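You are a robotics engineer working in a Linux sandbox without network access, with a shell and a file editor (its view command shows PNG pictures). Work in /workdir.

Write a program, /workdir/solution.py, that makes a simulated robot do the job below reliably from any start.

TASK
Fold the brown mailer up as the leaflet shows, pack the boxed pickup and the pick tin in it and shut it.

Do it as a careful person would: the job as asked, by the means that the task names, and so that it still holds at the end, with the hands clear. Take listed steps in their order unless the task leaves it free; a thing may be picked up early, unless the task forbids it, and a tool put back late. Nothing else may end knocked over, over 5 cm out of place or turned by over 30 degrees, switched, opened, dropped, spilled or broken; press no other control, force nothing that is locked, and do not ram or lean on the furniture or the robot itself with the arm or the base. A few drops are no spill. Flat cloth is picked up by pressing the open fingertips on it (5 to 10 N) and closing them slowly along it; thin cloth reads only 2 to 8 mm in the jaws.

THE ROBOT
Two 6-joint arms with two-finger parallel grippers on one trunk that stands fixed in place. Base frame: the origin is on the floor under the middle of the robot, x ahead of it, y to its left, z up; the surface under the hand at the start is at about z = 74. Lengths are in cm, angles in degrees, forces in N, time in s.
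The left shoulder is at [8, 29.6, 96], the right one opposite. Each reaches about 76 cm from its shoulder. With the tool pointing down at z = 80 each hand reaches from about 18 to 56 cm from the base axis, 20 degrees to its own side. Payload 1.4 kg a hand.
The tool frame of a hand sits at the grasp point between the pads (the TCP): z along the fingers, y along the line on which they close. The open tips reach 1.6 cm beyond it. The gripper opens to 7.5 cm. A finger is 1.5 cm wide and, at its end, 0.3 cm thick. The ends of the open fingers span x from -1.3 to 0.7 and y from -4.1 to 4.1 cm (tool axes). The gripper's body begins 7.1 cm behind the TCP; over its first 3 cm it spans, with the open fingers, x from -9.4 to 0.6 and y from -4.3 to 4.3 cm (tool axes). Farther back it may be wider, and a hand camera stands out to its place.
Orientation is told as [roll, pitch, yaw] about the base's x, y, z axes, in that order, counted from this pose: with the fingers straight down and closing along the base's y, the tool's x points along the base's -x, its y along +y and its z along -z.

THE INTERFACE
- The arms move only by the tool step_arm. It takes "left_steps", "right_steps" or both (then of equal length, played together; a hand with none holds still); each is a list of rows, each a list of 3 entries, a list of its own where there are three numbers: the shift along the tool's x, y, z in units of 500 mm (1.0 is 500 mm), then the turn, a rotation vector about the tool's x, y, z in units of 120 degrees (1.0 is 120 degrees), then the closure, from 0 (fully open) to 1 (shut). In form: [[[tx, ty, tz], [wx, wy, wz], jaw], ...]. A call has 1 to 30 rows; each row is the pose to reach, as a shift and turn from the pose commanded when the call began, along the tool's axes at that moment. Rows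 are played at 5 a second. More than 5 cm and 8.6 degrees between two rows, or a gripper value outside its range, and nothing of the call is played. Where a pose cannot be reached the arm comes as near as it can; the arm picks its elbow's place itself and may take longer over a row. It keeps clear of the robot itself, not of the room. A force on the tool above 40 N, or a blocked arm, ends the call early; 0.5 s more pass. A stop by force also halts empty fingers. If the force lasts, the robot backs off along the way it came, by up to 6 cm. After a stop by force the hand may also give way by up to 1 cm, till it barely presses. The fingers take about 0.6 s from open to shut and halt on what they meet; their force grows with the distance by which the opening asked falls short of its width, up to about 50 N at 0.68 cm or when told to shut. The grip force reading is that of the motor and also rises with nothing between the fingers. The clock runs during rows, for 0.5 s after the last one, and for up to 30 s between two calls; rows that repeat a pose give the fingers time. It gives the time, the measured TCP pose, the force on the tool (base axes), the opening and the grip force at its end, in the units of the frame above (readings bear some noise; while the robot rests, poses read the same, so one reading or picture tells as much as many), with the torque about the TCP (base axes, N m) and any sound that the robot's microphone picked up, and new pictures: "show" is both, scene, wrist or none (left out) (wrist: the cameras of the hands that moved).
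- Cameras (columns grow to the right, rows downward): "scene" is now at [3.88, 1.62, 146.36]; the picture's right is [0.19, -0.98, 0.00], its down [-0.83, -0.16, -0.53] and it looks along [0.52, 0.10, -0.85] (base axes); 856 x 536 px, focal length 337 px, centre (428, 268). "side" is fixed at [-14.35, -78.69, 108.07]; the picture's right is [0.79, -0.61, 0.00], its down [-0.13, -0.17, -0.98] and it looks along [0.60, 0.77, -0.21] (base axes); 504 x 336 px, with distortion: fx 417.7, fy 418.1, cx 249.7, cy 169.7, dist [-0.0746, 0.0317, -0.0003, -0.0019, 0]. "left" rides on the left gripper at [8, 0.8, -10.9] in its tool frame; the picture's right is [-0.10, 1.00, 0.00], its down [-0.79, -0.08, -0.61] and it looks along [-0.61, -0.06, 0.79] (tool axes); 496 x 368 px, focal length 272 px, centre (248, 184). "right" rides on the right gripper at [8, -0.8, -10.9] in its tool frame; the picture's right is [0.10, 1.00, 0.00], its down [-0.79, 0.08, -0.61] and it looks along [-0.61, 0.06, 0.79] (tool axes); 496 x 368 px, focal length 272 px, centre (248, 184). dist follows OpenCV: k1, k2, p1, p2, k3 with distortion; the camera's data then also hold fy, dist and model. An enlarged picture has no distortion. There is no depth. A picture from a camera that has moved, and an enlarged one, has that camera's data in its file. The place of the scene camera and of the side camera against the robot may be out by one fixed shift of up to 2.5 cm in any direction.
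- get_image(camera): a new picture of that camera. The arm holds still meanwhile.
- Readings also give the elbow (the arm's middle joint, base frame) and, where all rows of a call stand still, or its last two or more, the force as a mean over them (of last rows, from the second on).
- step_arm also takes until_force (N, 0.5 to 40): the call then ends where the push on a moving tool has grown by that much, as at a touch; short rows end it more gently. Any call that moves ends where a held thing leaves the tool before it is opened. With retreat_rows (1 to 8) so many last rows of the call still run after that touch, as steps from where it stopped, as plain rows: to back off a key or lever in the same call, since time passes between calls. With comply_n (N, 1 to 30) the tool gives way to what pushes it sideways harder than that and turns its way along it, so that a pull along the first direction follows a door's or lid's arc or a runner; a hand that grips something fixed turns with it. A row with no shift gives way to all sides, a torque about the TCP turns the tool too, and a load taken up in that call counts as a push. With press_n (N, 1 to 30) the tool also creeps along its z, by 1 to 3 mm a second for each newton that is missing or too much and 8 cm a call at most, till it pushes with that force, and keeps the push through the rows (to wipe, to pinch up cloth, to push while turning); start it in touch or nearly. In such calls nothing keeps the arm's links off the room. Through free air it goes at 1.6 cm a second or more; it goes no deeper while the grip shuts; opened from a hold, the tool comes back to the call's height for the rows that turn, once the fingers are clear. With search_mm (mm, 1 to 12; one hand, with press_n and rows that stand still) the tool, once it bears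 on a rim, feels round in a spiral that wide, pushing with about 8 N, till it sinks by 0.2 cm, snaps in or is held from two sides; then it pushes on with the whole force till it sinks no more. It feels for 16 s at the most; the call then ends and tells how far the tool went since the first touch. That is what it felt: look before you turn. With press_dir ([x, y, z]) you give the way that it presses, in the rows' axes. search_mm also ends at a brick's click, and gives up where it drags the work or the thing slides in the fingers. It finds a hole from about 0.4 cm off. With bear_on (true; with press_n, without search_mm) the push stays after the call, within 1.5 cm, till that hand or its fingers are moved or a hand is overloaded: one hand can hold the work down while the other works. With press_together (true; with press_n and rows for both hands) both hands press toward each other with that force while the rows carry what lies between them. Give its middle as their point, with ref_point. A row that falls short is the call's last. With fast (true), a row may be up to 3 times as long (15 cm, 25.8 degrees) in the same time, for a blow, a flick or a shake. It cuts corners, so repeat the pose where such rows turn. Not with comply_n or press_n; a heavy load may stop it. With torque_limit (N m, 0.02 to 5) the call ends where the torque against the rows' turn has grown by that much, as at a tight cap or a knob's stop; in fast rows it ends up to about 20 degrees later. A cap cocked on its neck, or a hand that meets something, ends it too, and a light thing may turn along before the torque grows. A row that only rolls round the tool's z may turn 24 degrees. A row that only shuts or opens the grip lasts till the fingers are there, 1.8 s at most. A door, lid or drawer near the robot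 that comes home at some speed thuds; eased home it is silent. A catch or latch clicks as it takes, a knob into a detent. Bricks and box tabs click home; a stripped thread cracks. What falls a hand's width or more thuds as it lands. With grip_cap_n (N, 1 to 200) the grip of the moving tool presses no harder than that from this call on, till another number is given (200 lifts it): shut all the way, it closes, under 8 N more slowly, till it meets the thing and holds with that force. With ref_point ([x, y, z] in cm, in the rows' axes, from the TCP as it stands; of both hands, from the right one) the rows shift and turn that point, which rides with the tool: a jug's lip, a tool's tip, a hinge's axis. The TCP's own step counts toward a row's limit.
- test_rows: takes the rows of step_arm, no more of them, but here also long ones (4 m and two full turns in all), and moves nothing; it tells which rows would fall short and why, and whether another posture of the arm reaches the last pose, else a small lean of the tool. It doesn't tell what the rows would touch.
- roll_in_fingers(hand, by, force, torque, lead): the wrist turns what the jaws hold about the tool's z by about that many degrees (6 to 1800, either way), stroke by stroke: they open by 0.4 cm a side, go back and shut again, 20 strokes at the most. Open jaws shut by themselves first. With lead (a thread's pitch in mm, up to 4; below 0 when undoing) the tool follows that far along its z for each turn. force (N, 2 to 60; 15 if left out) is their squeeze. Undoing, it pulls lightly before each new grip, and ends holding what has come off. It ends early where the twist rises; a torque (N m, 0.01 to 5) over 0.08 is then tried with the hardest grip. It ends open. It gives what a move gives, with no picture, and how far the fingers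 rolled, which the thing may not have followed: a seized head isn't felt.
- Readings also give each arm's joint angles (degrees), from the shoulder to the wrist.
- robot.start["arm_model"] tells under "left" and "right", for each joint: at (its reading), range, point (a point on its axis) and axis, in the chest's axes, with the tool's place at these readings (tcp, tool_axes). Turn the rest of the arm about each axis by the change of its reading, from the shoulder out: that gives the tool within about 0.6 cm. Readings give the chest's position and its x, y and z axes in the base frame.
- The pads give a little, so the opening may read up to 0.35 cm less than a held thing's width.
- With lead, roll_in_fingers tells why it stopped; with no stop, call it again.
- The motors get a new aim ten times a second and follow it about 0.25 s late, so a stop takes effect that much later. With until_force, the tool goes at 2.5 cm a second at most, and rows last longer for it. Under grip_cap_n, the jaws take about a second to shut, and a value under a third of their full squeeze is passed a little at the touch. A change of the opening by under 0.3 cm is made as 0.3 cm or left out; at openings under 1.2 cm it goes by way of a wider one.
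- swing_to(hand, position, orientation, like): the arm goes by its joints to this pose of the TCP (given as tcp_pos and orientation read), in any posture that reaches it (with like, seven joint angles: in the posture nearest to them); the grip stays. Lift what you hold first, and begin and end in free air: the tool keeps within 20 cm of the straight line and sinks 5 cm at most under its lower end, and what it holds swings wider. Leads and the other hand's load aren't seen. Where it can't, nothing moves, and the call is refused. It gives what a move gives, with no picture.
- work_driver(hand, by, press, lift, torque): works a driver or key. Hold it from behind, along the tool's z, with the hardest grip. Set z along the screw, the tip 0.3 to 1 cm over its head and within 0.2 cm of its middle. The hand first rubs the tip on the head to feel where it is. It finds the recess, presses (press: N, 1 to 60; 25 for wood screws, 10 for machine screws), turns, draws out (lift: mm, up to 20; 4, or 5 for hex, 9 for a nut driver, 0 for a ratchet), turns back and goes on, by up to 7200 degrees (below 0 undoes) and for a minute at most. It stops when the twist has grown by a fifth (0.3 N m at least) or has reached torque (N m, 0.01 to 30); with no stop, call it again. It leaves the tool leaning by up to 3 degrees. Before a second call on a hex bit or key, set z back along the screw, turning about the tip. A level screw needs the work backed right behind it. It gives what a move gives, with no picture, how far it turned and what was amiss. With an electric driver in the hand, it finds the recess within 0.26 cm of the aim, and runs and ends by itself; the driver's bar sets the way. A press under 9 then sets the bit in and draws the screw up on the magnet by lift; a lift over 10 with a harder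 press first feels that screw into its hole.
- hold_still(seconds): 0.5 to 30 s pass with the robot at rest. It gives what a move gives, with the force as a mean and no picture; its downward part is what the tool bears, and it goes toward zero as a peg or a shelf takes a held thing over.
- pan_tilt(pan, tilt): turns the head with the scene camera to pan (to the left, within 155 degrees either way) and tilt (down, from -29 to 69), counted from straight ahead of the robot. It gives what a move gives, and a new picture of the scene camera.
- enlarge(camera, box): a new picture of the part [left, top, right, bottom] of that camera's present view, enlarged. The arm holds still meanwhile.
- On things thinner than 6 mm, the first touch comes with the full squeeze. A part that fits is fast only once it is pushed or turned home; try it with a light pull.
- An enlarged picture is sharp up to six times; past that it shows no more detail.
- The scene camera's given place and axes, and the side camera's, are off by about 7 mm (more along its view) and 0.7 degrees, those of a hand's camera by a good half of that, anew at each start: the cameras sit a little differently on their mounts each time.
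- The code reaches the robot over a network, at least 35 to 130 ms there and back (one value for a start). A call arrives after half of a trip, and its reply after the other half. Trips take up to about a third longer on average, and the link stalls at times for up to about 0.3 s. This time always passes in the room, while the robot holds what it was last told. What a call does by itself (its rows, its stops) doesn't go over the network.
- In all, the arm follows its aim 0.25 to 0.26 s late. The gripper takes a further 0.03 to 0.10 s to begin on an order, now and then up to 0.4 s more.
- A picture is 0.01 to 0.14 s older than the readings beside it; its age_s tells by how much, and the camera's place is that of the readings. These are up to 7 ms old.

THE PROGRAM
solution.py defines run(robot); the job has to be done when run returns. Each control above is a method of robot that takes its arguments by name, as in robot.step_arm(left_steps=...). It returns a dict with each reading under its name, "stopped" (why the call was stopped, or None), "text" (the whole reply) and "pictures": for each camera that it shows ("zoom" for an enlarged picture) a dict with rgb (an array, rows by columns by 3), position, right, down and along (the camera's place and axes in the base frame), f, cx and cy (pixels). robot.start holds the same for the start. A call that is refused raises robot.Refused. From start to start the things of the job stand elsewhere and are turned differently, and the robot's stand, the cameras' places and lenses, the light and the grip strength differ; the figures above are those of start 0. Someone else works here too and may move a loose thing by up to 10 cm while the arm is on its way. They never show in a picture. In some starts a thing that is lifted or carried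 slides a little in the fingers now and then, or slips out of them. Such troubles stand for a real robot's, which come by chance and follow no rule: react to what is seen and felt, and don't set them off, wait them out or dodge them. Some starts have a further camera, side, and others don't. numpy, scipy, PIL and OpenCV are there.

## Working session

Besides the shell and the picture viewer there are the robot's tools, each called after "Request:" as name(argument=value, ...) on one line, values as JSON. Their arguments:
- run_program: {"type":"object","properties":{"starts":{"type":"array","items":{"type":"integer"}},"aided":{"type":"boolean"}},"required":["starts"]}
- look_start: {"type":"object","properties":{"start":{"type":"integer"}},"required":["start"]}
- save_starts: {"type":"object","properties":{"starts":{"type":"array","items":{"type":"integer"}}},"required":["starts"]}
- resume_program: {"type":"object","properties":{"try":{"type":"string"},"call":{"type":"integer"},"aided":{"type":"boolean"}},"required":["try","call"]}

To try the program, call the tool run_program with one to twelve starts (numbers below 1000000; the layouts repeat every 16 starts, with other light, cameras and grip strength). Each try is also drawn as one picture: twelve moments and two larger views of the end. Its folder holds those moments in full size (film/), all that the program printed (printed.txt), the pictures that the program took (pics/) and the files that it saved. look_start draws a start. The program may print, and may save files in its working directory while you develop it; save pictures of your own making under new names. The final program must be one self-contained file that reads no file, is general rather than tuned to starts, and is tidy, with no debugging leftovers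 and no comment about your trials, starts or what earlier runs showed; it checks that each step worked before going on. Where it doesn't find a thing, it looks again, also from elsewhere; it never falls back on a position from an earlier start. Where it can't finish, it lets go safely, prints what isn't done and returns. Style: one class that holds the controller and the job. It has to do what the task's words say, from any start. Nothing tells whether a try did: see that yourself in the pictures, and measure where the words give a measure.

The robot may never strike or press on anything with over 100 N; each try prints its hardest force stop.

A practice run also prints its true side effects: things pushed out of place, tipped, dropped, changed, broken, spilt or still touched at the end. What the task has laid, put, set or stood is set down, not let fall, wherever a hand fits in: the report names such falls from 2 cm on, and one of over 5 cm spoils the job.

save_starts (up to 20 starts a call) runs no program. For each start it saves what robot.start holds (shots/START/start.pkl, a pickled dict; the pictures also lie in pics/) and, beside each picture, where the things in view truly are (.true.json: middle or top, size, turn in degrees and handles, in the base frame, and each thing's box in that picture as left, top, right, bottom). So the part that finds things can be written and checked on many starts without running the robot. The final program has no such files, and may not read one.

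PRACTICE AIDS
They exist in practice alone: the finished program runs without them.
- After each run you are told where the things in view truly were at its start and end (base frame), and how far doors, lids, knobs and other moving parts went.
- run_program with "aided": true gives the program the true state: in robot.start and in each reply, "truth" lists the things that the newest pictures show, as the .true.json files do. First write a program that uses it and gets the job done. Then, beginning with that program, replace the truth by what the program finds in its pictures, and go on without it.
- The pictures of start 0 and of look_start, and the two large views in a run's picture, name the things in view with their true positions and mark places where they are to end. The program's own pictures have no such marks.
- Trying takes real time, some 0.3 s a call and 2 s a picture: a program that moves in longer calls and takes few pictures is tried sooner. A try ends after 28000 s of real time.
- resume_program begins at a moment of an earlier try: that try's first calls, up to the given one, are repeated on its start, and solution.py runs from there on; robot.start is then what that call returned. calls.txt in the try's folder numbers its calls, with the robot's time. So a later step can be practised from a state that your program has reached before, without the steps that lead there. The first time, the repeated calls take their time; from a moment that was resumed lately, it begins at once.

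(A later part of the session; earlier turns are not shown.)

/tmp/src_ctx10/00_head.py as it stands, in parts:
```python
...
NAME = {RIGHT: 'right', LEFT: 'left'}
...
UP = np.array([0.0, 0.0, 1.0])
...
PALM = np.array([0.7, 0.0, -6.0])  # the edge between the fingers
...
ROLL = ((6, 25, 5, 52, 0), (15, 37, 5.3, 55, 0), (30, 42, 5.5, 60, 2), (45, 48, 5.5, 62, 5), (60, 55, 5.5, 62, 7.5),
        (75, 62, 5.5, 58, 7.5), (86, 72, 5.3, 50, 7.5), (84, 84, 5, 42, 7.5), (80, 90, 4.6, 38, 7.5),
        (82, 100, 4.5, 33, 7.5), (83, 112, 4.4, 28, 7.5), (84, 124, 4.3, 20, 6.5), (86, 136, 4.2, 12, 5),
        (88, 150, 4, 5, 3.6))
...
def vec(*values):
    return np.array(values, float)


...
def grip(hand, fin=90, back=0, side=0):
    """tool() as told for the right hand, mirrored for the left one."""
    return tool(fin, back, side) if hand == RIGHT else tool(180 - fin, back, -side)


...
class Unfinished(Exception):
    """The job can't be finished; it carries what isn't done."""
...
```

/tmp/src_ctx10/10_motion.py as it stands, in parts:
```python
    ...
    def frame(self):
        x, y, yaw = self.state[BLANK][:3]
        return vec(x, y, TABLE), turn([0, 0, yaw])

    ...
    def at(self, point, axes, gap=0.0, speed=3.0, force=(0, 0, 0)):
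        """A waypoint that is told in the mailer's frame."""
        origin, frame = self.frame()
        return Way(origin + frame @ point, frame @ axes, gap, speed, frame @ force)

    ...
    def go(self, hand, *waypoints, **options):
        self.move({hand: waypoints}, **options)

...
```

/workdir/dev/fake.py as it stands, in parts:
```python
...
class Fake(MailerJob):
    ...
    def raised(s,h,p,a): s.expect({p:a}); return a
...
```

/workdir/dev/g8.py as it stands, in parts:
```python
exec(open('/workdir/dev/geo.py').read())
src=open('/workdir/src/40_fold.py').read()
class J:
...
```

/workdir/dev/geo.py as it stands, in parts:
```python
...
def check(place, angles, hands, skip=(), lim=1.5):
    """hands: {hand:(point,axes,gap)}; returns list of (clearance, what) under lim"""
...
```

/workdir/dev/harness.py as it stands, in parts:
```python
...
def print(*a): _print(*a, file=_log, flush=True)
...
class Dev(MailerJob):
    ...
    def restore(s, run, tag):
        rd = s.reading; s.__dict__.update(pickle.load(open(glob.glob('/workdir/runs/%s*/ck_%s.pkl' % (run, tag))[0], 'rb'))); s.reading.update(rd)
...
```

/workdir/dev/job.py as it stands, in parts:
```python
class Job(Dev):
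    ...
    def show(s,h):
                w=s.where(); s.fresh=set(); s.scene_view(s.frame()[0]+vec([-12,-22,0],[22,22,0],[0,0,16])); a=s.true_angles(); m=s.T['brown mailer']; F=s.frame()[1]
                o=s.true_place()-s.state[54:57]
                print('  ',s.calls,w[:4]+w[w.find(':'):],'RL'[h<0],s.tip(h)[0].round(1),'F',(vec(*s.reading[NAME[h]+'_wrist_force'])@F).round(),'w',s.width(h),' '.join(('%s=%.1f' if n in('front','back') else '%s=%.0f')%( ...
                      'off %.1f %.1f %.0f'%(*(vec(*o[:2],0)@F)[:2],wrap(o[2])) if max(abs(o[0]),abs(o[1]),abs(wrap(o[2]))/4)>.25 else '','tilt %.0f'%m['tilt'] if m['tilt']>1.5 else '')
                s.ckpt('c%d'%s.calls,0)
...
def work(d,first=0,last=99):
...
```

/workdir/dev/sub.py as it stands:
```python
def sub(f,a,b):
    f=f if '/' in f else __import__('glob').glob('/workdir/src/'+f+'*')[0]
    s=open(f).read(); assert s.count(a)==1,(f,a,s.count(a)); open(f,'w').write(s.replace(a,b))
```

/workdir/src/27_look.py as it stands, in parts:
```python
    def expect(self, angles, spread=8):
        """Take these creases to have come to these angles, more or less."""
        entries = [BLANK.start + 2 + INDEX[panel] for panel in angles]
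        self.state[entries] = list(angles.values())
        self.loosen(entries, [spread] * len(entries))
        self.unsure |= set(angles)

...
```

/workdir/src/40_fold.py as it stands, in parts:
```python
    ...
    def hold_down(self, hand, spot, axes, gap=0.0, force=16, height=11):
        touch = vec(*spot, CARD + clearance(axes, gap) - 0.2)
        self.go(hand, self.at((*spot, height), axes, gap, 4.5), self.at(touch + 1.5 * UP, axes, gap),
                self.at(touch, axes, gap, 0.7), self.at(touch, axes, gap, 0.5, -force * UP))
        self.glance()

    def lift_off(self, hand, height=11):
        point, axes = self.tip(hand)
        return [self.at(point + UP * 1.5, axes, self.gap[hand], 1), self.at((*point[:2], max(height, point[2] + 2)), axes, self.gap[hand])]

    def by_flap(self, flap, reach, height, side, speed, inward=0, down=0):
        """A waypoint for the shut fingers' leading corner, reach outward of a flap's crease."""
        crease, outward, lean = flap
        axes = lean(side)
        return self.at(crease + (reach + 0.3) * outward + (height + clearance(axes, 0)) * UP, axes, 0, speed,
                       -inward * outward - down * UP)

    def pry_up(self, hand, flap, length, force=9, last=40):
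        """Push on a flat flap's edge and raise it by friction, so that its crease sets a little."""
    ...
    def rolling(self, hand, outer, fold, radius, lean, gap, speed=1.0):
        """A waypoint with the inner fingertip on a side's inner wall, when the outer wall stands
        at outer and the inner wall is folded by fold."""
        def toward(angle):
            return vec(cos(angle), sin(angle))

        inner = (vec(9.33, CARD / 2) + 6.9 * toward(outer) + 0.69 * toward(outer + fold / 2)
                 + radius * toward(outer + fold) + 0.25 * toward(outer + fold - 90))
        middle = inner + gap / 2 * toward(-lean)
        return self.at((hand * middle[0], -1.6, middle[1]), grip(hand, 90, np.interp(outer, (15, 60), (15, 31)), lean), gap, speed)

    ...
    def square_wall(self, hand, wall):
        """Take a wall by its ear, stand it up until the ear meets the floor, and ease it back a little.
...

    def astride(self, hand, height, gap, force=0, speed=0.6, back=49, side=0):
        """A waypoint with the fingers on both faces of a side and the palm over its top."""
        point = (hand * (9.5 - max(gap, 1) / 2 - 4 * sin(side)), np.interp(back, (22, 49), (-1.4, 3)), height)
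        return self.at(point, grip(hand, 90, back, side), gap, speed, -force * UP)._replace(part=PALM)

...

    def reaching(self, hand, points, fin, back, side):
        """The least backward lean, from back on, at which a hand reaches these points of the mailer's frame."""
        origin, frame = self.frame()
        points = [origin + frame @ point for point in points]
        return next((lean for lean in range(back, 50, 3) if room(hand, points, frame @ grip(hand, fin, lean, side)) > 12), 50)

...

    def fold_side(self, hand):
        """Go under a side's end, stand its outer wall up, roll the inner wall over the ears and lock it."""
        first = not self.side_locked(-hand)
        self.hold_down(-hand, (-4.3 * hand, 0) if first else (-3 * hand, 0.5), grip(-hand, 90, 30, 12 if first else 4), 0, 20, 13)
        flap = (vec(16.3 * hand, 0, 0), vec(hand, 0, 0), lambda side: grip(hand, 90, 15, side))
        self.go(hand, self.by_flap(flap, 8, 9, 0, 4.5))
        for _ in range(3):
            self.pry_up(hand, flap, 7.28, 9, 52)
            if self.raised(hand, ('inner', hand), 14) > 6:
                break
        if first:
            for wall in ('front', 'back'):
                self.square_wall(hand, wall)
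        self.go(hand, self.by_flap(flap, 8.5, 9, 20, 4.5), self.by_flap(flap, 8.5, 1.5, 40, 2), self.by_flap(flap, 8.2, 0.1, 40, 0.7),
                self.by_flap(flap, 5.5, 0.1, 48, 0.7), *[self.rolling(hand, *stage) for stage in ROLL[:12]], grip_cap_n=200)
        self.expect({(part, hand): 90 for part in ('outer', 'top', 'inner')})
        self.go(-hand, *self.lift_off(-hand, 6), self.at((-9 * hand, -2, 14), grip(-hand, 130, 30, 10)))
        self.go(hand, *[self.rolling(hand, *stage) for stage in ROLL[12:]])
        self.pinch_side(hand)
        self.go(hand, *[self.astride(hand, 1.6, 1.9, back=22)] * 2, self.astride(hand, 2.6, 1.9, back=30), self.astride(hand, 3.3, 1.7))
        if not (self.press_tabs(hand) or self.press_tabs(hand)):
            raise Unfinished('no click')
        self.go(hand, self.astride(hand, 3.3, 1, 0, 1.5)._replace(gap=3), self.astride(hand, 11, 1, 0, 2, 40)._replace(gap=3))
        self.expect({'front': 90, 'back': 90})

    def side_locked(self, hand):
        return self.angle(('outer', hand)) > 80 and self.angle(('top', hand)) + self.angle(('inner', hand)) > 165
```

```bash
cd /workdir && dev/l 1 | tail -40; cat dev/geo.py dev/fake.py dev/sub.py; cat dev/g11.py
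```

```text
== runs/089_start13
   184 rais:1151 R [ 2.3 -4.2  5.2] F [ 1. -7.  1.] w 0.0 front=96.9 Rfe=0 off -0.2 0.9 3 
   187 rais:1156 R [ 2.7 -3.2  4. ] F [  3. -10.  11.] w 0.0 front=120.8 Rfe=0 off -0.1 0.3 2 
   189 rais:1156 R [ 2.9 -2.2  3. ] F [-2. -2.  7.] w 0.0 front=134.1 Rfe=-0 off -0.3 0.8 6 
   191 rais:1156 R [ 2.9 -1.8  2.4] F [  3. -11.  19.] w 0.0 front=143.4 Rfe=-17 off -0.3 0.8 6 
   193 rais:1156 R [ 3.  -1.7  1.7] F [  9. -17.  27.] w 0.0 front=150.3 Rfe=-37 off -0.3 0.8 6 
   195 rais:1157 R [ 2.9 -1.6  1.7] F [ 0. -3. 12.] w 0.0 front=154.7 Rfe=-57 off -0.3 0.8 6 
   197 rais:1158 R [ 2.  -7.1  5.9] F [-0.  2. -2.] w 0.0 front=129.4 Rfe=-32 off -0.3 0.8 6 
   199 rais:1160 R [ 2.  -7.  11.1] F [-0.  0. -2.] w 0.0 front=129.4 Rfe=-32 off -0.3 0.8 6 
   201 rais:1160 L [-3.3  2.6 10.8] F [-0. -1. -1.] w 0.0 front=92.3 Rfe=-32 off -0.6 0.1 7 
raise_frontR 206 (39.2 0.1 -82)    front=92 Rfe=-30 Lfe=-30
fold_earsR 223 (39.3 0.3 -82)    front=81 Rfe=93 Rbe=91
fold_earsL 240 (39.3 0.2 -82)    back=69 Lfe=88/92! Lbe=99/88!
   244 fold:1185 R [24.6  0.   9.4] F [ 1. -4.  0.] w 0.0 Ro=0 Rt=0 Ri=0 front=82.5 back=68.8  
  pried Ri 17/14
   262 fold:1193 R [ 8.1 -1.2  5. ] F [ 1. -3.  3.] w 6.46 Ro=88 Rt=69 Ri=43 front=88.5 back=88.5 off -0.1 0.0 1 
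   264 fold:1196 L [-9.  -1.9 13.9] F [-1. -1. -2.] w 0.0 Ro=87 Rt=71 Ri=42 front=88.4 back=88.5 off -0.2 -0.0 1 
   266 fold:1197 R [ 7.9 -0.9  4.4] F [ 1. -3.  2.] w 3.62 Ro=87 Rt=80 Ri=58 front=88.4 back=88.4 off -0.1 0.2 2 
  STOP 267 pinch_side:1048 stopped in row 9 (right hand): the held thing left the tool; the comma
  STOP 269 pinch_side:1050 stopped in row 5 (right hand): the held thing left the tool; the comma
   274 fold:1199 R [8.6 2.9 3.2] F [ 1. -2.  2.] w 1.63 Ro=89 Rt=72 Ri=100 front=83.7 back=86.4 off -0.1 3.7 2 
   276 pres:1060 R [8.9 3.2 2.8] F [ 2. -3.  9.] w 1.63 Ro=89 Rt=73 Ri=99 front=81.9 back=86.3 off -0.0 3.7 2 
   278 pres:1060 R [9.  3.2 2.8] F [-1.  0.  8.] w 0.9 Ro=90 Rt=69 Ri=111 front=81.8 back=86.1 off -0.3 3.7 2 
   280 pres:1060 R [9.  3.2 2.8] F [-2. -1.  7.] w 0.9 Ro=90 Rt=69 Ri=111 front=81.8 back=86.1 off -0.3 3.7 2 
   282 pres:1060 R [8.9 3.1 2.6] F [ 0. -1. 15.] w 0.9 Ro=90 Rt=69 Ri=111 front=81.8 back=86.1 off -0.3 3.7 2 
   284 pres:1060 R [9.2 2.  1.6] F [ 3. -4. 18.] w 1.34 Ro=90 Rt=68 Ri=108 front=81.9 back=85.2 off 0.3 3.1 1 tilt 6
   286 pres:1060 R [9.4 1.4 1.1] F [ 2. -7. 28.] w 1.28 Ro=90 Rt=69 Ri=108 front=82.0 back=85.2 off 0.2 3.0 1 tilt 9
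   288 pres:1063 R [9.  2.6 2.9] F [-1.  1. -2.] w 1.28 Ro=90 Rt=69 Ri=107 front=82.1 back=83.8 off -0.0 3.1 2 
   290 pres:1060 R [8.9 2.7 2.4] F [ 1. -0.  5.] w 1.6 Ro=90 Rt=71 Ri=102 front=81.9 back=83.8 off 0.1 3.2 2 
   292 pres:1060 R [9.1 2.8 2.4] F [-1. -1.  7.] w 0.9 Ro=90 Rt=69 Ri=111 front=81.8 back=83.8 off -0.1 3.1 2 
   294 pres:1060 R [9.1 2.8 2.4] F [-1. -1.  6.] w 0.9 Ro=90 Rt=69 Ri=111 front=81.8 back=83.8 off -0.1 3.1 2 
   296 pres:1060 R [9.1 2.7 2.3] F [ 3. -3. 15.] w 0.9 Ro=90 Rt=69 Ri=111 front=81.8 back=83.8 off -0.1 3.1 2 
   298 pres:1060 R [8.9 2.1 1.7] F [ 0. -2. 16.] w 1.41 Ro=90 Rt=68 Ri=108 front=82.0 back=83.5 off -0.1 2.7 1 
   300 pres:1060 R [9.2 1.9 1.5] F [-1. -3. 24.] w 1.12 Ro=90 Rt=69 Ri=109 front=82.1 back=83.5 off -0.2 2.7 1 tilt 2
   302 pres:1063 R [8.9 2.7 2.8] F [ 0. -1. -3.] w 1.12 Ro=90 Rt=69 Ri=109 front=82.2 back=83.5 off -0.1 2.9 2 tilt 3
NOT DONE no click
exec(open('/workdir/src/00_head.py').read())
from scipy.spatial import cKDTree
np.set_printoptions(precision=1, suppress=True, linewidth=170)
def short(n): return n if isinstance(n, str) else 'RL'[n[1] < 0] + ''.join(w[0] for w in n[0].split())
def hand_points(hand, gap):
    """tool-frame points (from the TIP) with radii and part names"""
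    P=[]
    for h in np.arange(0,8.8,.5):
        lo=np.interp(h,(0,1,3,5,6.5,8.7),(-.5,-1.4,-3.5,-6.5,-10,-9.4)); t=np.interp(h,(0,7.5),(.3,2.3))
        for x in np.linspace(lo,.7,int((.7-lo)/.6)+2):
            for s in (1,-1):
                for y in (gap/2,min(gap/2+t,4.3)): P.append((x-.1,s*y,-h,0,0 if h<1.6 else 1))
    for h in (8.7,9.7,10.7,11.7):
        for x in np.linspace(-9.4,.6,11):
            for y in np.linspace(-4.3,4.3,9): P.append((x,y,-h,0,2))
    for h in np.arange(13,19,1.5): P.append((-4.34,0,-h,3.6,3))
    for s in np.linspace(0,1,6): P.append((-1+9*s,-.8*hand*s,-15+2.5*s,.6,4))
    P.append((8,-.8*hand,-12.5,2.1,4))
    return np.array(P)
PART=['tip','finger','body','wrist','camera','arm']
def world(hand, place, point, axes, gap):
    o,F=vec(place[0],place[1],TABLE),turn([0,0,place[2]]); tip=o+F@point; A=F@axes
    H=hand_points(hand,gap); pts=tip+H[:,:3]@A.T; q,slack=joints_of(hand,tip-A@TIP,A)
    d=vec(cos(q[0]),sin(q[0]),0); L=lambda a:d*sin(a)+UP*cos(a)
    e=shoulder(hand)+2*d+UPPER_ARM*L(q[1]); w=e+FOREARM*L(q[2]); w2=w+WRIST_LINK*L(q[3])
    arm=np.vstack([np.linspace(e,w,9),np.linspace(w,w2,3),[w2+k*L(q[3]-90) for k in (3,6)]])
    return np.vstack([pts,arm]),np.r_[H[:,3],[3.6]*14],np.r_[H[:,4],[5]*14].astype(int),q,slack
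def blank_of(place, angles):
    b=np.r_[place,np.zeros(len(PANELS)-1)]
    for n,a in angles.items(): b[2+INDEX[n]]=a
    return b
def place_of(panel, angles):
    t,s=shape_of(blank_of((0,0,0),angles)); return t[INDEX[panel]],s[INDEX[panel]]-TABLE*UP
def riding(panel,point,axes,angles):
    t,s=place_of(panel,angles); return t@point+s,t@axes
def panel_dist(i,shape,pts):
    l=(pts-shape[1][i])@shape[0][i]; c=OUTLINE[i][:,:2]; a=np.roll(c,-1,0)-c
    rel=l[:,None,:2]-c; cr=a[:,0]*rel[...,1]-a[:,1]*rel[...,0]; ins=(cr>0).all(1)|(cr<0).all(1)
    t=np.clip((rel*a).sum(2)/(a*a).sum(1),0,1); dd=np.linalg.norm(rel-t[...,None]*a,axis=2).min(1)
    return np.hypot(np.where(ins,0,dd),l[:,2])-.15
def check(place, angles, hands, skip=(), lim=1.5):
    """hands: {hand:(point,axes,gap)}; returns list of (clearance, what) under lim"""
    out=[]; shape=shape_of(blank_of(place,angles)); W={h:world(h,place,*v) for h,v in hands.items()}
    for h,(p,r,part,q,slack) in W.items():
        n='RL'[h<0]
        out.append((slack/5,n+':ik%s'%q.round().astype(int)))
        m=part>1; d=p[m,2]-TABLE-r[m]; out.append((d.min()-.5,n+':table/'+PART[part[m][d.argmin()]]))
        e=np.maximum(np.c_[p[:,0]-16,np.abs(p[:,1])-39,p[:,2]-90],0); d=np.linalg.norm(e,axis=1)-r; out.append((d.min(),n+':deck/'+PART[part[d.argmin()]]))
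        for i,name in enumerate(PANELS):
            if (h,name) in skip: m=part>1
            else: m=part>=0
            if abs(shape[0][i][2,2]-1)<1e-3 and shape[1][i][2]<TABLE+.2: continue
            d=panel_dist(i,shape,p[m])-r[m]; out.append((d.min(),n+':'+short(name)+'/'+PART[part[m][d.argmin()]]))
    if len(W)==2:
        a,b=W[RIGHT],W[LEFT]; d=np.linalg.norm(a[0][:,None]-b[0],axis=2)-a[1][:,None]-b[1]; i,j=np.unravel_index(d.argmin(),d.shape)
        out.append((d.min()-1,'hands:'+PART[a[2][i]]+'/'+PART[b[2][j]]))
    return sorted(o for o in out if o[0]<lim)
def show(o): return ' '.join('%s=%.1f'%(w,c) for c,w in o)
def best(place, cases, hand, options, other=None, skip=(), top=4, gap=0):
    """cases: [(point, angles)]; options: (fin,back,side) list"""
    out=[]
    for o in options:
        worst=[]
        for p,a in cases:
            hs={hand:(np.array(p,float),grip(hand,*o),gap)}
            if other: hs[-hand]=other
            r=[x for x in check(place,a,hs,skip,9) if not x[1].startswith('RL'[hand>0]+':')]
            worst.append(r[0])
            if r[0][0]<-1.5: break
        out.append((min(worst),o))
    out.sort(key=lambda x:-x[0][0])
    for (c,w),o in out[:top]: print('   ',o,'%.1f'%c,w)
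import glob,sys
exec(''.join(open(f).read() for f in sorted(glob.glob('/workdir/src/[0-8]*.py'))))
g=open('/workdir/dev/geo.py').read(); exec(g[g.index('from scipy'):])
class Fake(MailerJob):
    def __init__(s,place):
        s.state=np.zeros(BLANK.stop); s.doubt=np.eye(BLANK.stop); s.state[54:57]=place; s.gap={1:7.5,-1:7.5}; s.carrying=False; s.rows=[]; s.unsure=set(); s.clicks=0
        s.command={h:(vec(32,-30*h,92),tool(0)) for h in NAME}; s.park(); s.rows=[]
    def read_pose(s,h): return s.free.get(h,s.command[h]) if hasattr(s,'free') else s.command[h]
    def width(s,h): return ITEM[h].width if s.gap[h]==0 else s.gap[h]
    def wait(s,t): pass
    def glance(s): pass
    def raised(s,h,p,a): s.expect({p:a}); return a
    def locate(s,h): s.stand_back(); return vec(42,s.state[55]-44*h,-20*h)
    def wrist_view(s,h): pass
    def find_item(s,h,v): return vec(42,s.state[55]-44*h,-20*h)
    def move(s,paths,**o):
        rows={h:s.rows_to(h,[w._replace(force=(0,0,0)) for w in ws]) for h,ws in paths.items()}
        for i in range(max(map(len,rows.values()))):
            for h,r in rows.items(): p,a,g=r[min(i,len(r)-1)]; s.command[h]=p,a; s.gap[h]=g
            s.rows.append((s.state[BLANK].copy(),{h:(*s.command[h],s.gap[h]) for h in NAME},list(rows),sys._getframe(1).f_lineno if sys._getframe(1).f_code.co_name not in('go','move_away') else sys._getframe(2).f_lineno,sys._getframe(1).f_code.co_name if sys._getframe(1).f_code.co_name not in('go','move_away') else sys._getframe(2).f_code.co_name))
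    def report(s,tag,lim=.8,panels=False):
        worst={}
        for b,hs,moving,line,fn in s.rows:
            o,F=vec(b[0],b[1],TABLE),turn([0,0,b[2]]); H={h:((p+a@TIP-o)@F,F.T@a,g) for h,(p,a,g) in hs.items()}
            for c,w in check(b[:3],{n:b[2+INDEX[n]] for n in list(PANELS)[1:] if panels},H,(),lim):
                k=w.split('[')[0]
                if not panels and not any(t in k for t in('ik','deck','table','hands')): continue
                if panels=='park' and fn not in('park','stand_back','hold_down') and not any(t in k for t in('ik','deck','table','hands')): continue
                if c<worst.get((fn,k),(9,))[0]: worst[fn,k]=c,w
            for h,v in H.items():
                p,r,*_=world(h,b[:3],*v); s.pts.append(np.c_[(p-o)@F,r])
        print(' ',tag,'; '.join('%s %s=%.1f'%(f,w,c) for (f,k),(c,w) in worst.items())); s.rows=[]
if __name__=='__main__':
    for near,far,y,lead in eval(sys.argv[1]):
        print(near,far,y,lead); d=Fake((near,y,-90)); d.pts=[]; d.lead=lead; d.far=vec(far,y,-90); P={}
        d.stand_back(); d.park(); d.report('stand')
        for t,done,step,*a in d.stages():
            if step==d.slide_blank: P['near']=np.vstack(d.pts); d.pts=[]
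            step(*a)
            if step==d.slide_blank: d.state[54]=far
            d.park(); d.report(step.__name__+str(a[0]),panels='park' if len(sys.argv)>2 else False)
            if step==d.fold_side: P['far']=np.vstack(d.pts)
        if len(sys.argv)>2:
            for k,p in P.items():
                z=p[:,2]-p[:,3]
                for lim in (2.5,3.7): q=p[z<lim]; print(k,'z<',lim,'X',(q[:,0]-q[:,3]).min().round(),(q[:,0]+q[:,3]).max().round(),'Y',(q[:,1]-q[:,3]).min().round(),(q[:,1]+q[:,3]).max().round())
                for lim in (10,25): print(k,'maxY z<',lim,[int(np.max((p[:,1]+p[:,3])[(z<lim)&(np.abs(p[:,0]-x)<2.5+p[:,3])],initial=-99)) for x in range(-40,41,5)])
def sub(f,a,b):
    f=f if '/' in f else __import__('glob').glob('/workdir/src/'+f+'*')[0]
    s=open(f).read(); assert s.count(a)==1,(f,a,s.count(a)); open(f,'w').write(s.replace(a,b))cat: dev/g11.py: No such file or directory
```

```bash
cd /workdir && cat src/20_fit.py src/25_find.py
```

```text
    # ------------------------------------------------------------------ seeing

    def view_of(self, picture, hand=None):
        """A picture with its camera as told; hand names the arm that carries the camera."""
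        logs = np.log(cv2.GaussianBlur(picture['rgb'].astype(np.float32) + 6, (0, 0), 0.7))
        told = vec(*picture['position']), np.stack([picture[k] for k in ('right', 'down', 'along')], 1)
        view = {'rgb': picture['rgb'], 'logs': logs, 'f': picture['f'], 'centre': vec(picture['cx'], picture['cy']),
                'told': told, 'hand': hand, 'read': hand and self.read_pose(hand)}
        view['eye'], view['axes'] = self.camera_of(view, self.state)
        return view

    @staticmethod
    def camera_of(view, state):
        eye, axes = view['told']
        if view['hand'] is None:
            return eye + state[SCENE][:3], turn(state[SCENE][3:]) @ axes
        errors, (position, tool_axes) = state[ARM[view['hand']]], view['read']
        true_position, true_axes = true_pose(view['hand'], position, tool_axes, errors)
        return (true_position + true_axes @ ((eye - position) @ tool_axes + errors[18:21]),
                true_axes @ turn(errors[21:24]) @ tool_axes.T @ axes)

    def wrist_view(self, hand):
        return self.view_of(self.call('get_image', camera=NAME[hand])['pictures'][NAME[hand]], hand)

    def scene_view(self, points=None):
        """The scene camera's picture, enlarged round points if there are any."""
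        if points is None:
            self.scene = self.call('get_image', camera='scene')['pictures']['scene']
            return self.view_of(self.scene)
        pixels = project(self.view_of(self.scene), points)
        size = vec(*self.scene['rgb'].shape[1::-1])
        half = size / 2 * np.clip((np.ptp(pixels, axis=0) / size).max() * 1.15, 1 / 6, 1)
        middle = np.clip((pixels.min(0) + pixels.max(0)) / 2, half, size - half)
        box = [int(v) for v in np.r_[middle - half, middle + half]]
        return self.view_of(self.call('enlarge', camera='scene', box=box)['pictures']['zoom'])

    def corners(self):
        return np.vstack(self.outlines(self.state[BLANK]))

    @staticmethod
    def visible_edges(view, shape):
        """The edge points that a view should show: panel, point, pixel, outward normal in the picture,
        and whether more card lies beyond them."""
        turns, shifts = shape[0][EDGE_OWNER], shape[1][EDGE_OWNER]
        points = np.einsum('nij,nj->ni', turns, EDGE_POINT) + shifts
        outward, faces = np.einsum('nij,nj->ni', turns, EDGE_NORMAL), turns[:, :, 2]
        distance = np.linalg.norm(points - view['eye'], axis=1)
        sight = unit(points - view['eye'])
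        across = unit(np.cross(sight, np.cross(faces, outward)))
        across *= np.sign((across * outward).sum(1))[:, None]
        points = points + faces * np.sign((across * faces).sum(1))[:, None] * CARD / 2
        pixels = project(view, points)
        normals = unit(project(view, points + 0.01 * across) - pixels)
        along = unit(project(view, points + 0.01 * np.cross(faces, outward)) - pixels)
        normals = unit(normals - along * (normals * along).sum(1)[:, None])
        inside, _ = panel_hits(shape, view['eye'], points - 0.45 * across)
        beyond, reach = panel_hits(shape, view['eye'], points + 0.3 * across)
        behind = (reach - 1) * distance
        parallel = np.abs((shape[0][beyond, :, 2] * faces).sum(1)) > 0.9
        hidden = (beyond >= 0) & ((behind < -0.6) | (parallel & (behind < 1.0)))
        size = view['rgb'].shape[1::-1]
        keep = ((inside == EDGE_OWNER) & ~hidden & ((pixels > 2) & (pixels < vec(*size) - 2)).all(1)
                & ((points - view['eye']) @ view['axes'][:, 2] > 3))
        return EDGE_OWNER[keep], points[keep], pixels[keep], normals[keep], beyond[keep] >= 0

    @staticmethod
    def edge_strength(view, pixels, normals, on_card, reach):
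        """How much the picture looks like a card's edge at offsets along each normal."""
        offsets = np.arange(-reach - 4, reach + 4.1, 0.5)
        strip = sample(view['logs'], pixels[:, None] + offsets[None, :, None] * normals[:, None])
        blue, brown, light = strip[..., 2], strip[..., 0] - strip[..., 2], strip[..., 0]
        lit = (light[:, :-16] > 4.25) & (light[:, 16:] > 4.25)
        on_table = np.where(brown[:, :-16] - brown[:, 16:] > 0.22, blue[:, 10:-6] - blue[:, 6:-10], 0)
        shaded = np.where(np.minimum(brown[:, :-16], brown[:, 16:]) > 0.45, np.abs(light[:, 10:-6] - light[:, 6:-10]), 0)
        return offsets[8:-8], np.nan_to_num(np.where(on_card[:, None], shaded, on_table) * lit)

    def edge_equations(self, view, blank, reach):
        """For each edge point found: its miss in pixels, and the miss's derivatives by the camera's
        shift and turn and by the blank's numbers. Also which points were to be seen and found."""
        shape = shape_of(blank)
        owners, points, pixels, normals, on_card = self.visible_edges(view, shape)
        if not len(owners):
            return np.zeros(0), np.zeros((0, 6 + len(blank))), on_card, on_card
        offsets, strength = self.edge_strength(view, pixels, normals, on_card, reach)
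        best = (strength * np.exp(-0.5 * (offsets / reach) ** 2)).argmax(1)
        rows, peak = np.arange(len(best)), np.clip(best, 1, len(offsets) - 2)
        before, top, after = strength[rows, peak - 1], strength[rows, peak], strength[rows, peak + 1]
        found = (best == peak) & (top > np.where(on_card, 0.07, 0.1))
        miss = offsets[peak] + 0.25 * np.clip((before - after) / np.minimum(before - 2 * top + after, -1e-6), -2, 2)
        local = (points - view['eye']) @ view['axes']
        slope = np.c_[normals, -(normals * local[:, :2]).sum(1) / local[:, 2]] * view['f'] / local[:, 2:] @ view['axes'].T
        hinges = np.einsum('nij,nj->ni', shape[0], CREASE) + shape[1]
        axes = np.einsum('nij,nj->ni', shape[0], CREASE_AXIS)
        axes[0] = UP
        by_angle = (np.cross(points[:, None] - hinges, slope[:, None]) * axes).sum(2) * CARRIED_BY[owners]
        by_camera = np.c_[-slope, -np.radians(np.cross(points - view['eye'], slope))]
        return miss[found], np.c_[by_camera, slope[:, :2], np.radians(by_angle)][found], on_card, found

    def fit(self, view, reaches=(12, 8, 5, 3, 3)):
        """Fit the blank's edges to a view and, if they match, update the whole estimate by it.
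        Returns the share of the edges against the table that matched."""
        eye, axes = self.camera_of(view, self.state)
        blank = self.state[BLANK].copy()
        link = np.zeros((6 + len(blank), len(self.state)))
        link[6:, BLANK] = np.eye(len(blank))
        for i in range(len(self.state))[ARM.get(view['hand'], SCENE)]:
            nudged = self.camera_of(view, self.state + 0.01 * (np.arange(len(self.state)) == i))
            link[:6, i] = np.r_[nudged[0] - eye, turn_of(nudged[1] @ axes.T)] / 0.01
        play = np.r_[[0.12] * 3, [0.25] * 3] if view['hand'] else np.full(6, 0.02)
        prior = link @ self.doubt @ link.T + np.diag(np.r_[play, np.full(len(blank), 0.02)] ** 2)
        prior_weight, change = np.linalg.inv(prior), np.zeros(len(prior))
        for reach in reaches:
            view['eye'], view['axes'] = eye + change[:3], turn(change[3:6]) @ axes
            miss, slopes, on_card, found = self.edge_equations(view, blank + change[6:], reach)
            noise = max(reach / 6, 0.6) * np.where(on_card[found], 2.5, 1)
            step = np.zeros_like(change)
            for _ in range(4):
                weights = 0.15 / (noise ** 2 + (miss - slopes @ step) ** 2)
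                weight = prior_weight + slopes.T @ (weights[:, None] * slopes)
                step = np.linalg.solve(weight, slopes.T @ (weights * miss) - prior_weight @ change)
            change += step
        view['eye'], view['axes'] = eye + change[:3], turn(change[3:6]) @ axes
        matched = (~on_card[found] & (np.abs(miss - slopes @ step) < 1.5)).sum()
        share = matched / max((~on_card).sum(), 1)
        view['surprise'] = change @ prior_weight @ change
        if matched < 30 or share < 0.2 or view['surprise'] > 90:
            view['eye'], view['axes'] = eye, axes
            return 0.0
        gain = self.doubt @ link.T @ prior_weight
        self.state += gain @ change
        self.doubt -= gain @ (prior - np.linalg.inv(weight)) @ gain.T
        return share

    def loosen(self, entries, spreads):
        """Forget what was known of these entries of the estimate, beyond their values."""
        self.doubt[entries, :] = self.doubt[:, entries] = 0
        self.doubt[entries, entries] = np.square(spreads)

    def fit_fingertips(self, view):
        """Learn a camera's mount from where its open fingertips lie in a view."""
        hand, entries = view['hand'], np.arange(len(self.state))[ARM[view['hand']]][18:]
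        position, axes = view['read']
        eye, camera = (view['told'][0] - position) @ axes, axes.T @ view['told'][1]
        tips = vec([0.5, -self.width(hand) / 2 - 0.15, 1.63], [0.5, self.width(hand) / 2 + 0.15, 1.63])

        def expected(mount):
            return project(dict(view, eye=eye + mount[:3], axes=turn(mount[3:]) @ camera), tips).ravel()

        seen = []
        for u, v in expected(np.zeros(6)).reshape(2, 2).astype(int):
            patch = view['rgb'][v - 28:v + 28, u - 28:u + 28].max(2).astype(np.float32)
            patch = cv2.resize(patch, None, fx=4, fy=4, interpolation=cv2.INTER_CUBIC)
            dark, light = np.percentile(patch, [3, 70])
            labels = cv2.connectedComponents((patch < 0.6 * dark + 0.4 * light).astype(np.uint8))[1]
            rows, columns = np.where(labels == np.bincount(labels[-1][labels[-1] > 0], minlength=2).argmax())
            if light < 100 or not len(rows) or rows.min() < 4 or np.ptp(columns[rows < rows.min() + 8]) > 32:
                return False
            seen += [(columns[rows < rows.min() + 8].mean() + 0.5) / 4 + u - 28, rows.min() / 4 + v - 28]
        miss = seen - expected(self.state[entries])
        link = np.zeros((4, len(self.state)))
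        link[:, entries] = np.stack([expected(self.state[entries] + step) - expected(self.state[entries])
                                     for step in 0.01 * np.eye(6)], 1) / 0.01
        weight = np.linalg.inv(link @ self.doubt @ link.T + 0.7 ** 2 * np.eye(4))
        if miss @ weight @ miss > 25:
            return False
        gain = self.doubt @ link.T @ weight
        self.state += gain @ miss
        self.doubt -= gain @ link @ self.doubt
        return True

    # ------------------------------------------------------------------ finding

    @staticmethod
    def colours(view):
        """Masks of a view by colour, which is counted from the table's: table, card and each hand's item."""
        near = sample(view['logs'], project(view, MAP[50:130:2, 50:250:2])).reshape(-1, 3)
        near = near[np.isfinite(near[:, 2])] if np.isfinite(near[:, 2]).sum() > 20 else view['logs'].reshape(-1, 3)
        low, high = np.percentile(near[:, 2], [70, 90])
        red, green, blue = np.moveaxis(view['logs'] - np.median(near[(near[:, 2] >= low) & (near[:, 2] <= high)], 0), 2, 0)
        return {'table': (np.abs(red - blue) < 0.16) & (green > -0.6),
                'card': (red - blue > np.interp(green, (-2.4, -1.4, -0.7), (1.2, 0.55, 0.22))) & (red - green < 0.3 + 0.3 * (red - blue)),
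                'black': (green < -1.6) & (red - green < 0.05),
                RIGHT: red - green > 0.35 + 0.35 * np.maximum(red - blue, 0.4), LEFT: (red - green < -0.2) & (green < -0.4)}

    @staticmethod
    def on_map(view, mask):
        return np.nan_to_num(sample(mask.astype(np.float32), project(view, MAP)))

    @staticmethod
    def outlines(blank):
        return [outline @ axes.T + shift for outline, axes, shift in zip(OUTLINE, *shape_of(blank))]

    def silhouette(self, view, blank):
        """The cells of the map that the mailer hides from a camera."""
        return filled([cells_of(unproject(view, project(view, points), 0)) for points in self.outlines(blank)])

    def find_mailer(self, view, twists, reach):
        """The place, within reach of the present one, where the mailer's silhouette suits a view
        best, and how well (1 at the most)."""
        colours = self.colours(view)
        seen = self.on_map(view, colours['card']) - self.on_map(view, colours['table'])
        margin, best = int(reach / CELL), (-np.inf, None)
        seen = np.pad(seen, margin)
        for twist in twists:
            blank = self.state[BLANK].copy()
            blank[2] += twist
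            away = distance_to(self.silhouette(view, blank))
            inside, around = (away < 0) & (away > -4), (away > 0) & (away < 3)
            scores = cv2.matchTemplate(seen, (inside / inside.sum() - around / around.sum()).astype(np.float32) / 2, cv2.TM_CCORR)
            shift = (vec(*np.unravel_index(scores.argmax(), scores.shape)) - margin) * CELL
            if scores.max() > best[0]:
                best = scores.max(), vec(*blank[:2] + shift, wrap(blank[2]))
        return best[1], best[0]

    def map_table(self, view):
        """Learn how far each cell lies inside the table's edge and from whatever stands on the table."""
        colours = self.colours(view)
        arms = np.zeros(view['rgb'].shape[:2], np.uint8)
        for hand in NAME:
            position, axes = self.read_pose(hand)
            elbow = vec(*self.reading[NAME[hand] + '_elbow'])
            for point in (*np.linspace(shoulder(hand), elbow, 8), *np.linspace(elbow, position - axes @ WRIST_TO_TCP, 8)):
                depth = max((point - view['eye']) @ view['axes'][:, 2], 10)
                cv2.circle(arms, project(view, point).astype(int).tolist(), int(8 * view['f'] / depth), 1, -1)
        bare = distance_to(self.on_map(view, colours['table'] & (arms == 0)) > 0.5) < -0.6
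        table = filled([np.vstack([part for part in patches(bare) if len(part) * CELL ** 2 > 150])])
        self.support = 0.6 - distance_to(table)
        drawn = ((self.on_map(view, colours['card']) > 0.5) & (self.support > 3)
                 & (distance_to(self.silhouette(view, self.state[BLANK])) > 3))
        drawings = [part for part in patches(drawn) if len(part) * CELL ** 2 > 15]
        self.clearing = distance_to(filled(drawings)) - 3.5

    @staticmethod
    def item_corners(item, place):
        """The points that bound an item's coloured part when it lies at place = (x, y, yaw, height)."""
        if item.length:
            points = [(x * item.length / 2, y * item.width / 2, z) for x in (1, -1) for y in (1, -1) for z in (0, item.height)]
        else:
            points = [(0.46 * item.width * cos(a), 0.46 * item.width * sin(a), item.height) for a in range(0, 360, 15)]
        return points @ turn([0, 0, place[2]]).T + (place[0], place[1], TABLE + place[3])

    def find_item(self, hand, view, height=0.0):
        """Where a hand's item lies in a view, as (x, y, yaw); None if it isn't seen whole."""
        item, colours = ITEM[hand], self.colours(view)
        mask = cv2.morphologyEx((colours[hand] | colours['black'] & (hand == LEFT)).astype(np.uint8), cv2.MORPH_CLOSE, np.ones((5, 5)))
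        directions = np.stack([cos(np.arange(0, 360, 10)), sin(np.arange(0, 360, 10))])
        for pixels in [part for part in patches(mask) if colours[hand][tuple(part.astype(int).T[::-1])].mean() > 0.3][:3]:
            middle = unproject(view, pixels.mean(0), height + 0.7 * item.height)
            scale = np.linalg.norm(middle - view['eye']) / view['f']

            def misses(place):
                expected = project(view, self.item_corners(item, (*place, height)))
                beyond = ((expected @ directions).max(0) - (pixels @ directions).max(0) - 0.5) * scale
                return beyond - np.clip(np.median(beyond), -0.1, 2 * scale)

            best = min((least_squares(misses, (*middle[:2], yaw), x_scale=(1, 1, 10), loss='soft_l1', f_scale=0.1)
                        for yaw in (0, 60, 120)), key=lambda result: result.cost)
            self.dbg = best.fun
            if np.abs(best.fun).mean() < 0.4:
                return best.x
        return None
```

```bash
cd /workdir && cp -r src old/src_ctx11 && python3 - <<'EOF'
import sys; sys.path.insert(0,'dev')
from sub import sub
s=open('src/40_fold.py').read()
a=s.index("    def astride("); b=s.index("    def reaching(")
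s=s[:a]+'''    def astride(self, hand, height, gap, force=0, speed=0.6):
        """A waypoint with the fingers on both faces of a side and the palm over its top."""
        point = (hand * (9.5 - max(gap, 1) / 2), 1.9, height)
        return self.at(point, grip(hand, 90, 44, 0), gap, speed, -force * UP)._replace(part=PALM)

    def press_tabs(self, hand):
        """With the palm on a rolled side's top, draw its tabs over the floor into their slots, and
        press until they click home."""
        before = self.clicks
        for gap, force in ((1.5, 2), (1.5, 8), (0.75, 8), (0.75, 12), (1.3, 20), (1.3, 26)):
            if self.clicks == before:
                self.go(hand, *[self.astride(hand, 2.2, gap, force)] * 3, grip_cap_n=30)
        if self.clicks > before:
            self.go(hand, *[self.astride(hand, 2.2, 1.3, 18)] * 3)
        self.go(hand, self.astride(hand, 3, self.gap[hand], 0, 1.5))
        return self.clicks > before

'''+s[b:]
open('src/40_fold.py','w').write(s)
sub('40',"self.at((hand * middle[0], -1.6, middle[1]), grip(hand, 90, np.interp(outer, (15, 60), (15, 31)), lean), gap, speed)",
 "self.at((hand * middle[0], 1.9, middle[1]), grip(hand, 90, np.interp(outer, (6, 60), (15, 44)), lean), gap, speed)")
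s=open('src/40_fold.py').read()
a=s.index("    def fold_side("); b=s.index("    def side_locked(")
s=s[:a]+'''    def fold_side(self, hand):
        """Go under a side's end, stand its outer wall up, roll the inner wall over the ears and lock it."""
        first = not self.side_locked(-hand)
        self.hold_down(-hand, (-4.5 * hand, -2.5), grip(-hand, 90, 17, 10), 0, 20, 13)
        flap = (vec(16.3 * hand, 0, 0), vec(hand, 0, 0), lambda side: grip(hand, 90, 15, side))
        self.go(hand, self.by_flap(flap, 8, 9, 0, 4.5))
        for _ in range(3):
            self.pry_up(hand, flap, 7.28, 9, 52)
            if self.raised(hand, ('inner', hand), 14) > 6:
                break
        if first:
            for wall in ('front', 'back'):
                self.square_wall(hand, wall)
        flap = (flap[0] + (0, 1.9, 0), *flap[1:])
        self.go(hand, self.by_flap(flap, 8.5, 9, 20, 4.5), self.by_flap(flap, 8.5, 1.5, 40, 2), self.by_flap(flap, 8.2, 0.1, 40, 0.7),
                self.by_flap(flap, 5.5, 0.1, 48, 0.7), *[self.rolling(hand, *stage) for stage in ROLL[:7]], grip_cap_n=200)
        self.go(hand, *[self.rolling(hand, *stage) for stage in ROLL[7:12]])
        self.expect({(part, hand): 90 for part in ('outer', 'top', 'inner')})
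        self.go(hand, *[self.rolling(hand, *stage) for stage in ROLL[12:]])
        for height, gap in ((2.8, 3.6), (3, 2.9), (3.4, 2.2), (4, 1.5)):
            self.go(hand, *[self.astride(hand, height, gap)] * 2, grip_cap_n=25)
        if not (self.press_tabs(hand) or self.press_tabs(hand)):
            raise Unfinished('no click')
        self.go(hand, self.astride(hand, 3, 1, 0, 1.5)._replace(gap=3), self.astride(hand, 11, 1, 0, 2)._replace(gap=3))
        self.go(-hand, *self.lift_off(-hand))
        self.expect({'front': 90, 'back': 90})

'''+s[b:]
open('src/40_fold.py','w').write(s)
EOF
cat > dev/g12.py <<'EOF'
exec(open('/workdir/dev/fake.py').read().split("if __name__")[0])
for place in ((39,0,-90),(39,-12,-90),(38,12,-90)):
  d=Fake(place); d.pts=[]
  o,F=d.frame()
  base={'front':88.5,'back':88.5,**{(e,s):88 for e in('front ear','back ear') for s in NAME}}
  print(place)
  for st in ROLL:
    w=d.rolling(1,*st); A=dict(base); A['outer',1]=st[0]; A['top',1]=st[1]/2; A['inner',1]=st[1]/2
    H={1:((w.point-o)@F,F.T@w.axes,w.gap),-1:(vec(-4.5,-2.5,.5),grip(-1,90,17,10),0)}
    print('  ',st[:2],show([x for x in check(place,A,H,[(1,('inner',1)),(1,('outer',1)),(1,('top',1))],1.0)]))
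EOF
python3 dev/g12.py
```

```text
(39, 0, -90)
   (6, 25) L:front/finger=0.4 L:lid/finger=0.5 L:Lw/finger=0.5 L:Lfe/finger=0.9
   (15, 37) L:front/finger=0.4 L:lid/finger=0.5 L:Lw/finger=0.5 L:Lfe/finger=0.9
   (30, 42) L:front/finger=0.4 L:lid/finger=0.5 L:Lw/finger=0.5 L:Lfe/finger=0.9
   (45, 48) L:front/finger=0.4 L:lid/finger=0.5 L:Lw/finger=0.5 L:Lfe/finger=0.9
   (60, 55) L:front/finger=0.4 L:lid/finger=0.5 L:Lw/finger=0.5 L:Lfe/finger=0.9
   (75, 62) L:front/finger=0.4 L:lid/finger=0.5 L:Lw/finger=0.5 L:Lfe/finger=0.9
   (86, 72) R:Rbe/tip=-0.1 L:front/finger=0.4 L:lid/finger=0.5 L:Lw/finger=0.5 L:Lfe/finger=0.9
   (84, 84) L:front/finger=0.4 L:lid/finger=0.5 L:Lw/finger=0.5 R:Rbe/tip=0.8 L:Lfe/finger=0.9
   (80, 90) L:front/finger=0.4 L:lid/finger=0.5 L:Lw/finger=0.5 L:Lfe/finger=0.9
   (82, 100) L:front/finger=0.4 L:lid/finger=0.5 L:Lw/finger=0.5 L:Lfe/finger=0.9
   (83, 112) L:front/finger=0.4 L:lid/finger=0.5 L:Lw/finger=0.5 L:Lfe/finger=0.9
   (84, 124) L:front/finger=0.4 L:lid/finger=0.5 L:Lw/finger=0.5 L:Lfe/finger=0.9
   (86, 136) L:front/finger=0.4 L:lid/finger=0.5 L:Lw/finger=0.5 L:Lfe/finger=0.9
   (88, 150) L:front/finger=0.4 L:lid/finger=0.5 L:Lw/finger=0.5 R:Rbe/tip=0.8 L:Lfe/finger=0.9 R:Rfe/finger=1.0
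(39, -12, -90)
   (6, 25) L:front/finger=0.4 L:lid/finger=0.5 L:Lw/finger=0.5 L:Lfe/finger=0.9
   (15, 37) L:front/finger=0.4 L:lid/finger=0.5 L:Lw/finger=0.5 L:Lfe/finger=0.9
   (30, 42) L:front/finger=0.4 L:lid/finger=0.5 L:Lw/finger=0.5 L:Lfe/finger=0.9
   (45, 48) L:front/finger=0.4 L:lid/finger=0.5 L:Lw/finger=0.5 L:Lfe/finger=0.9
   (60, 55) L:front/finger=0.4 L:lid/finger=0.5 L:Lw/finger=0.5 L:Lfe/finger=0.9
   (75, 62) L:front/finger=0.4 L:lid/finger=0.5 L:Lw/finger=0.5 L:Lfe/finger=0.9
   (86, 72) R:Rbe/tip=-0.1 L:front/finger=0.4 L:lid/finger=0.5 L:Lw/finger=0.5 L:Lfe/finger=0.9
   (84, 84) L:front/finger=0.4 L:lid/finger=0.5 L:Lw/finger=0.5 R:Rbe/tip=0.8 L:Lfe/finger=0.9
   (80, 90) L:front/finger=0.4 L:lid/finger=0.5 L:Lw/finger=0.5 L:Lfe/finger=0.9
   (82, 100) L:front/finger=0.4 L:lid/finger=0.5 L:Lw/finger=0.5 L:Lfe/finger=0.9
   (83, 112) L:front/finger=0.4 L:lid/finger=0.5 L:Lw/finger=0.5 L:Lfe/finger=0.9
   (84, 124) L:front/finger=0.4 L:lid/finger=0.5 L:Lw/finger=0.5 L:Lfe/finger=0.9
   (86, 136) L:front/finger=0.4 L:lid/finger=0.5 L:Lw/finger=0.5 L:Lfe/finger=0.9
   (88, 150) L:front/finger=0.4 L:lid/finger=0.5 L:Lw/finger=0.5 R:Rbe/tip=0.8 L:Lfe/finger=0.9 R:Rfe/finger=1.0
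(38, 12, -90)
   (6, 25) L:front/finger=0.4 L:lid/finger=0.5 L:Lw/finger=0.5 L:tuck/arm=0.7 L:Lfe/finger=0.9
   (15, 37) L:front/finger=0.4 L:lid/finger=0.5 L:Lw/finger=0.5 L:tuck/arm=0.7 L:Lfe/finger=0.9
   (30, 42) L:front/finger=0.4 L:lid/finger=0.5 L:Lw/finger=0.5 L:tuck/arm=0.7 L:Lfe/finger=0.9
   (45, 48) L:front/finger=0.4 L:lid/finger=0.5 L:Lw/finger=0.5 L:tuck/arm=0.7 L:Lfe/finger=0.9
   (60, 55) L:front/finger=0.4 L:lid/finger=0.5 L:Lw/finger=0.5 L:tuck/arm=0.7 L:Lfe/finger=0.9
   (75, 62) L:front/finger=0.4 L:lid/finger=0.5 L:Lw/finger=0.5 L:tuck/arm=0.7 L:Lfe/finger=0.9
   (86, 72) R:Rbe/tip=-0.1 L:front/finger=0.4 L:lid/finger=0.5 L:Lw/finger=0.5 L:tuck/arm=0.7 L:Lfe/finger=0.9
   (84, 84) L:front/finger=0.4 L:lid/finger=0.5 L:Lw/finger=0.5 L:tuck/arm=0.7 R:Rbe/tip=0.8 L:Lfe/finger=0.9
   (80, 90) L:front/finger=0.4 L:lid/finger=0.5 L:Lw/finger=0.5 L:tuck/arm=0.7 L:Lfe/finger=0.9
   (82, 100) L:front/finger=0.4 L:lid/finger=0.5 L:Lw/finger=0.5 L:tuck/arm=0.7 L:Lfe/finger=0.9
   (83, 112) L:front/finger=0.4 L:lid/finger=0.5 L:Lw/finger=0.5 L:tuck/arm=0.7 L:Lfe/finger=0.9
   (84, 124) L:front/finger=0.4 L:lid/finger=0.5 L:Lw/finger=0.5 L:tuck/arm=0.7 L:Lfe/finger=0.9
   (86, 136) L:front/finger=0.4 L:lid/finger=0.5 L:Lw/finger=0.5 L:tuck/arm=0.7 L:Lfe/finger=0.9
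   (88, 150) L:front/finger=0.4 L:lid/finger=0.5 L:Lw/finger=0.5 L:tuck/arm=0.7 R:Rbe/tip=0.8 L:Lfe/finger=0.9 R:Rfe/finger=1.0
```

```bash
cd /workdir && cat > dev/r.py <<'EOF'
def run(robot):
    d=Job(robot); d.restore('089_start13','7'); d.give_up=1
    d.watch=['outer','top','inner','front','back']; d.watching=('fold_side','press_tabs'); work(d,7,8)
EOF
dev/mk r
```

```text
(no output)
```

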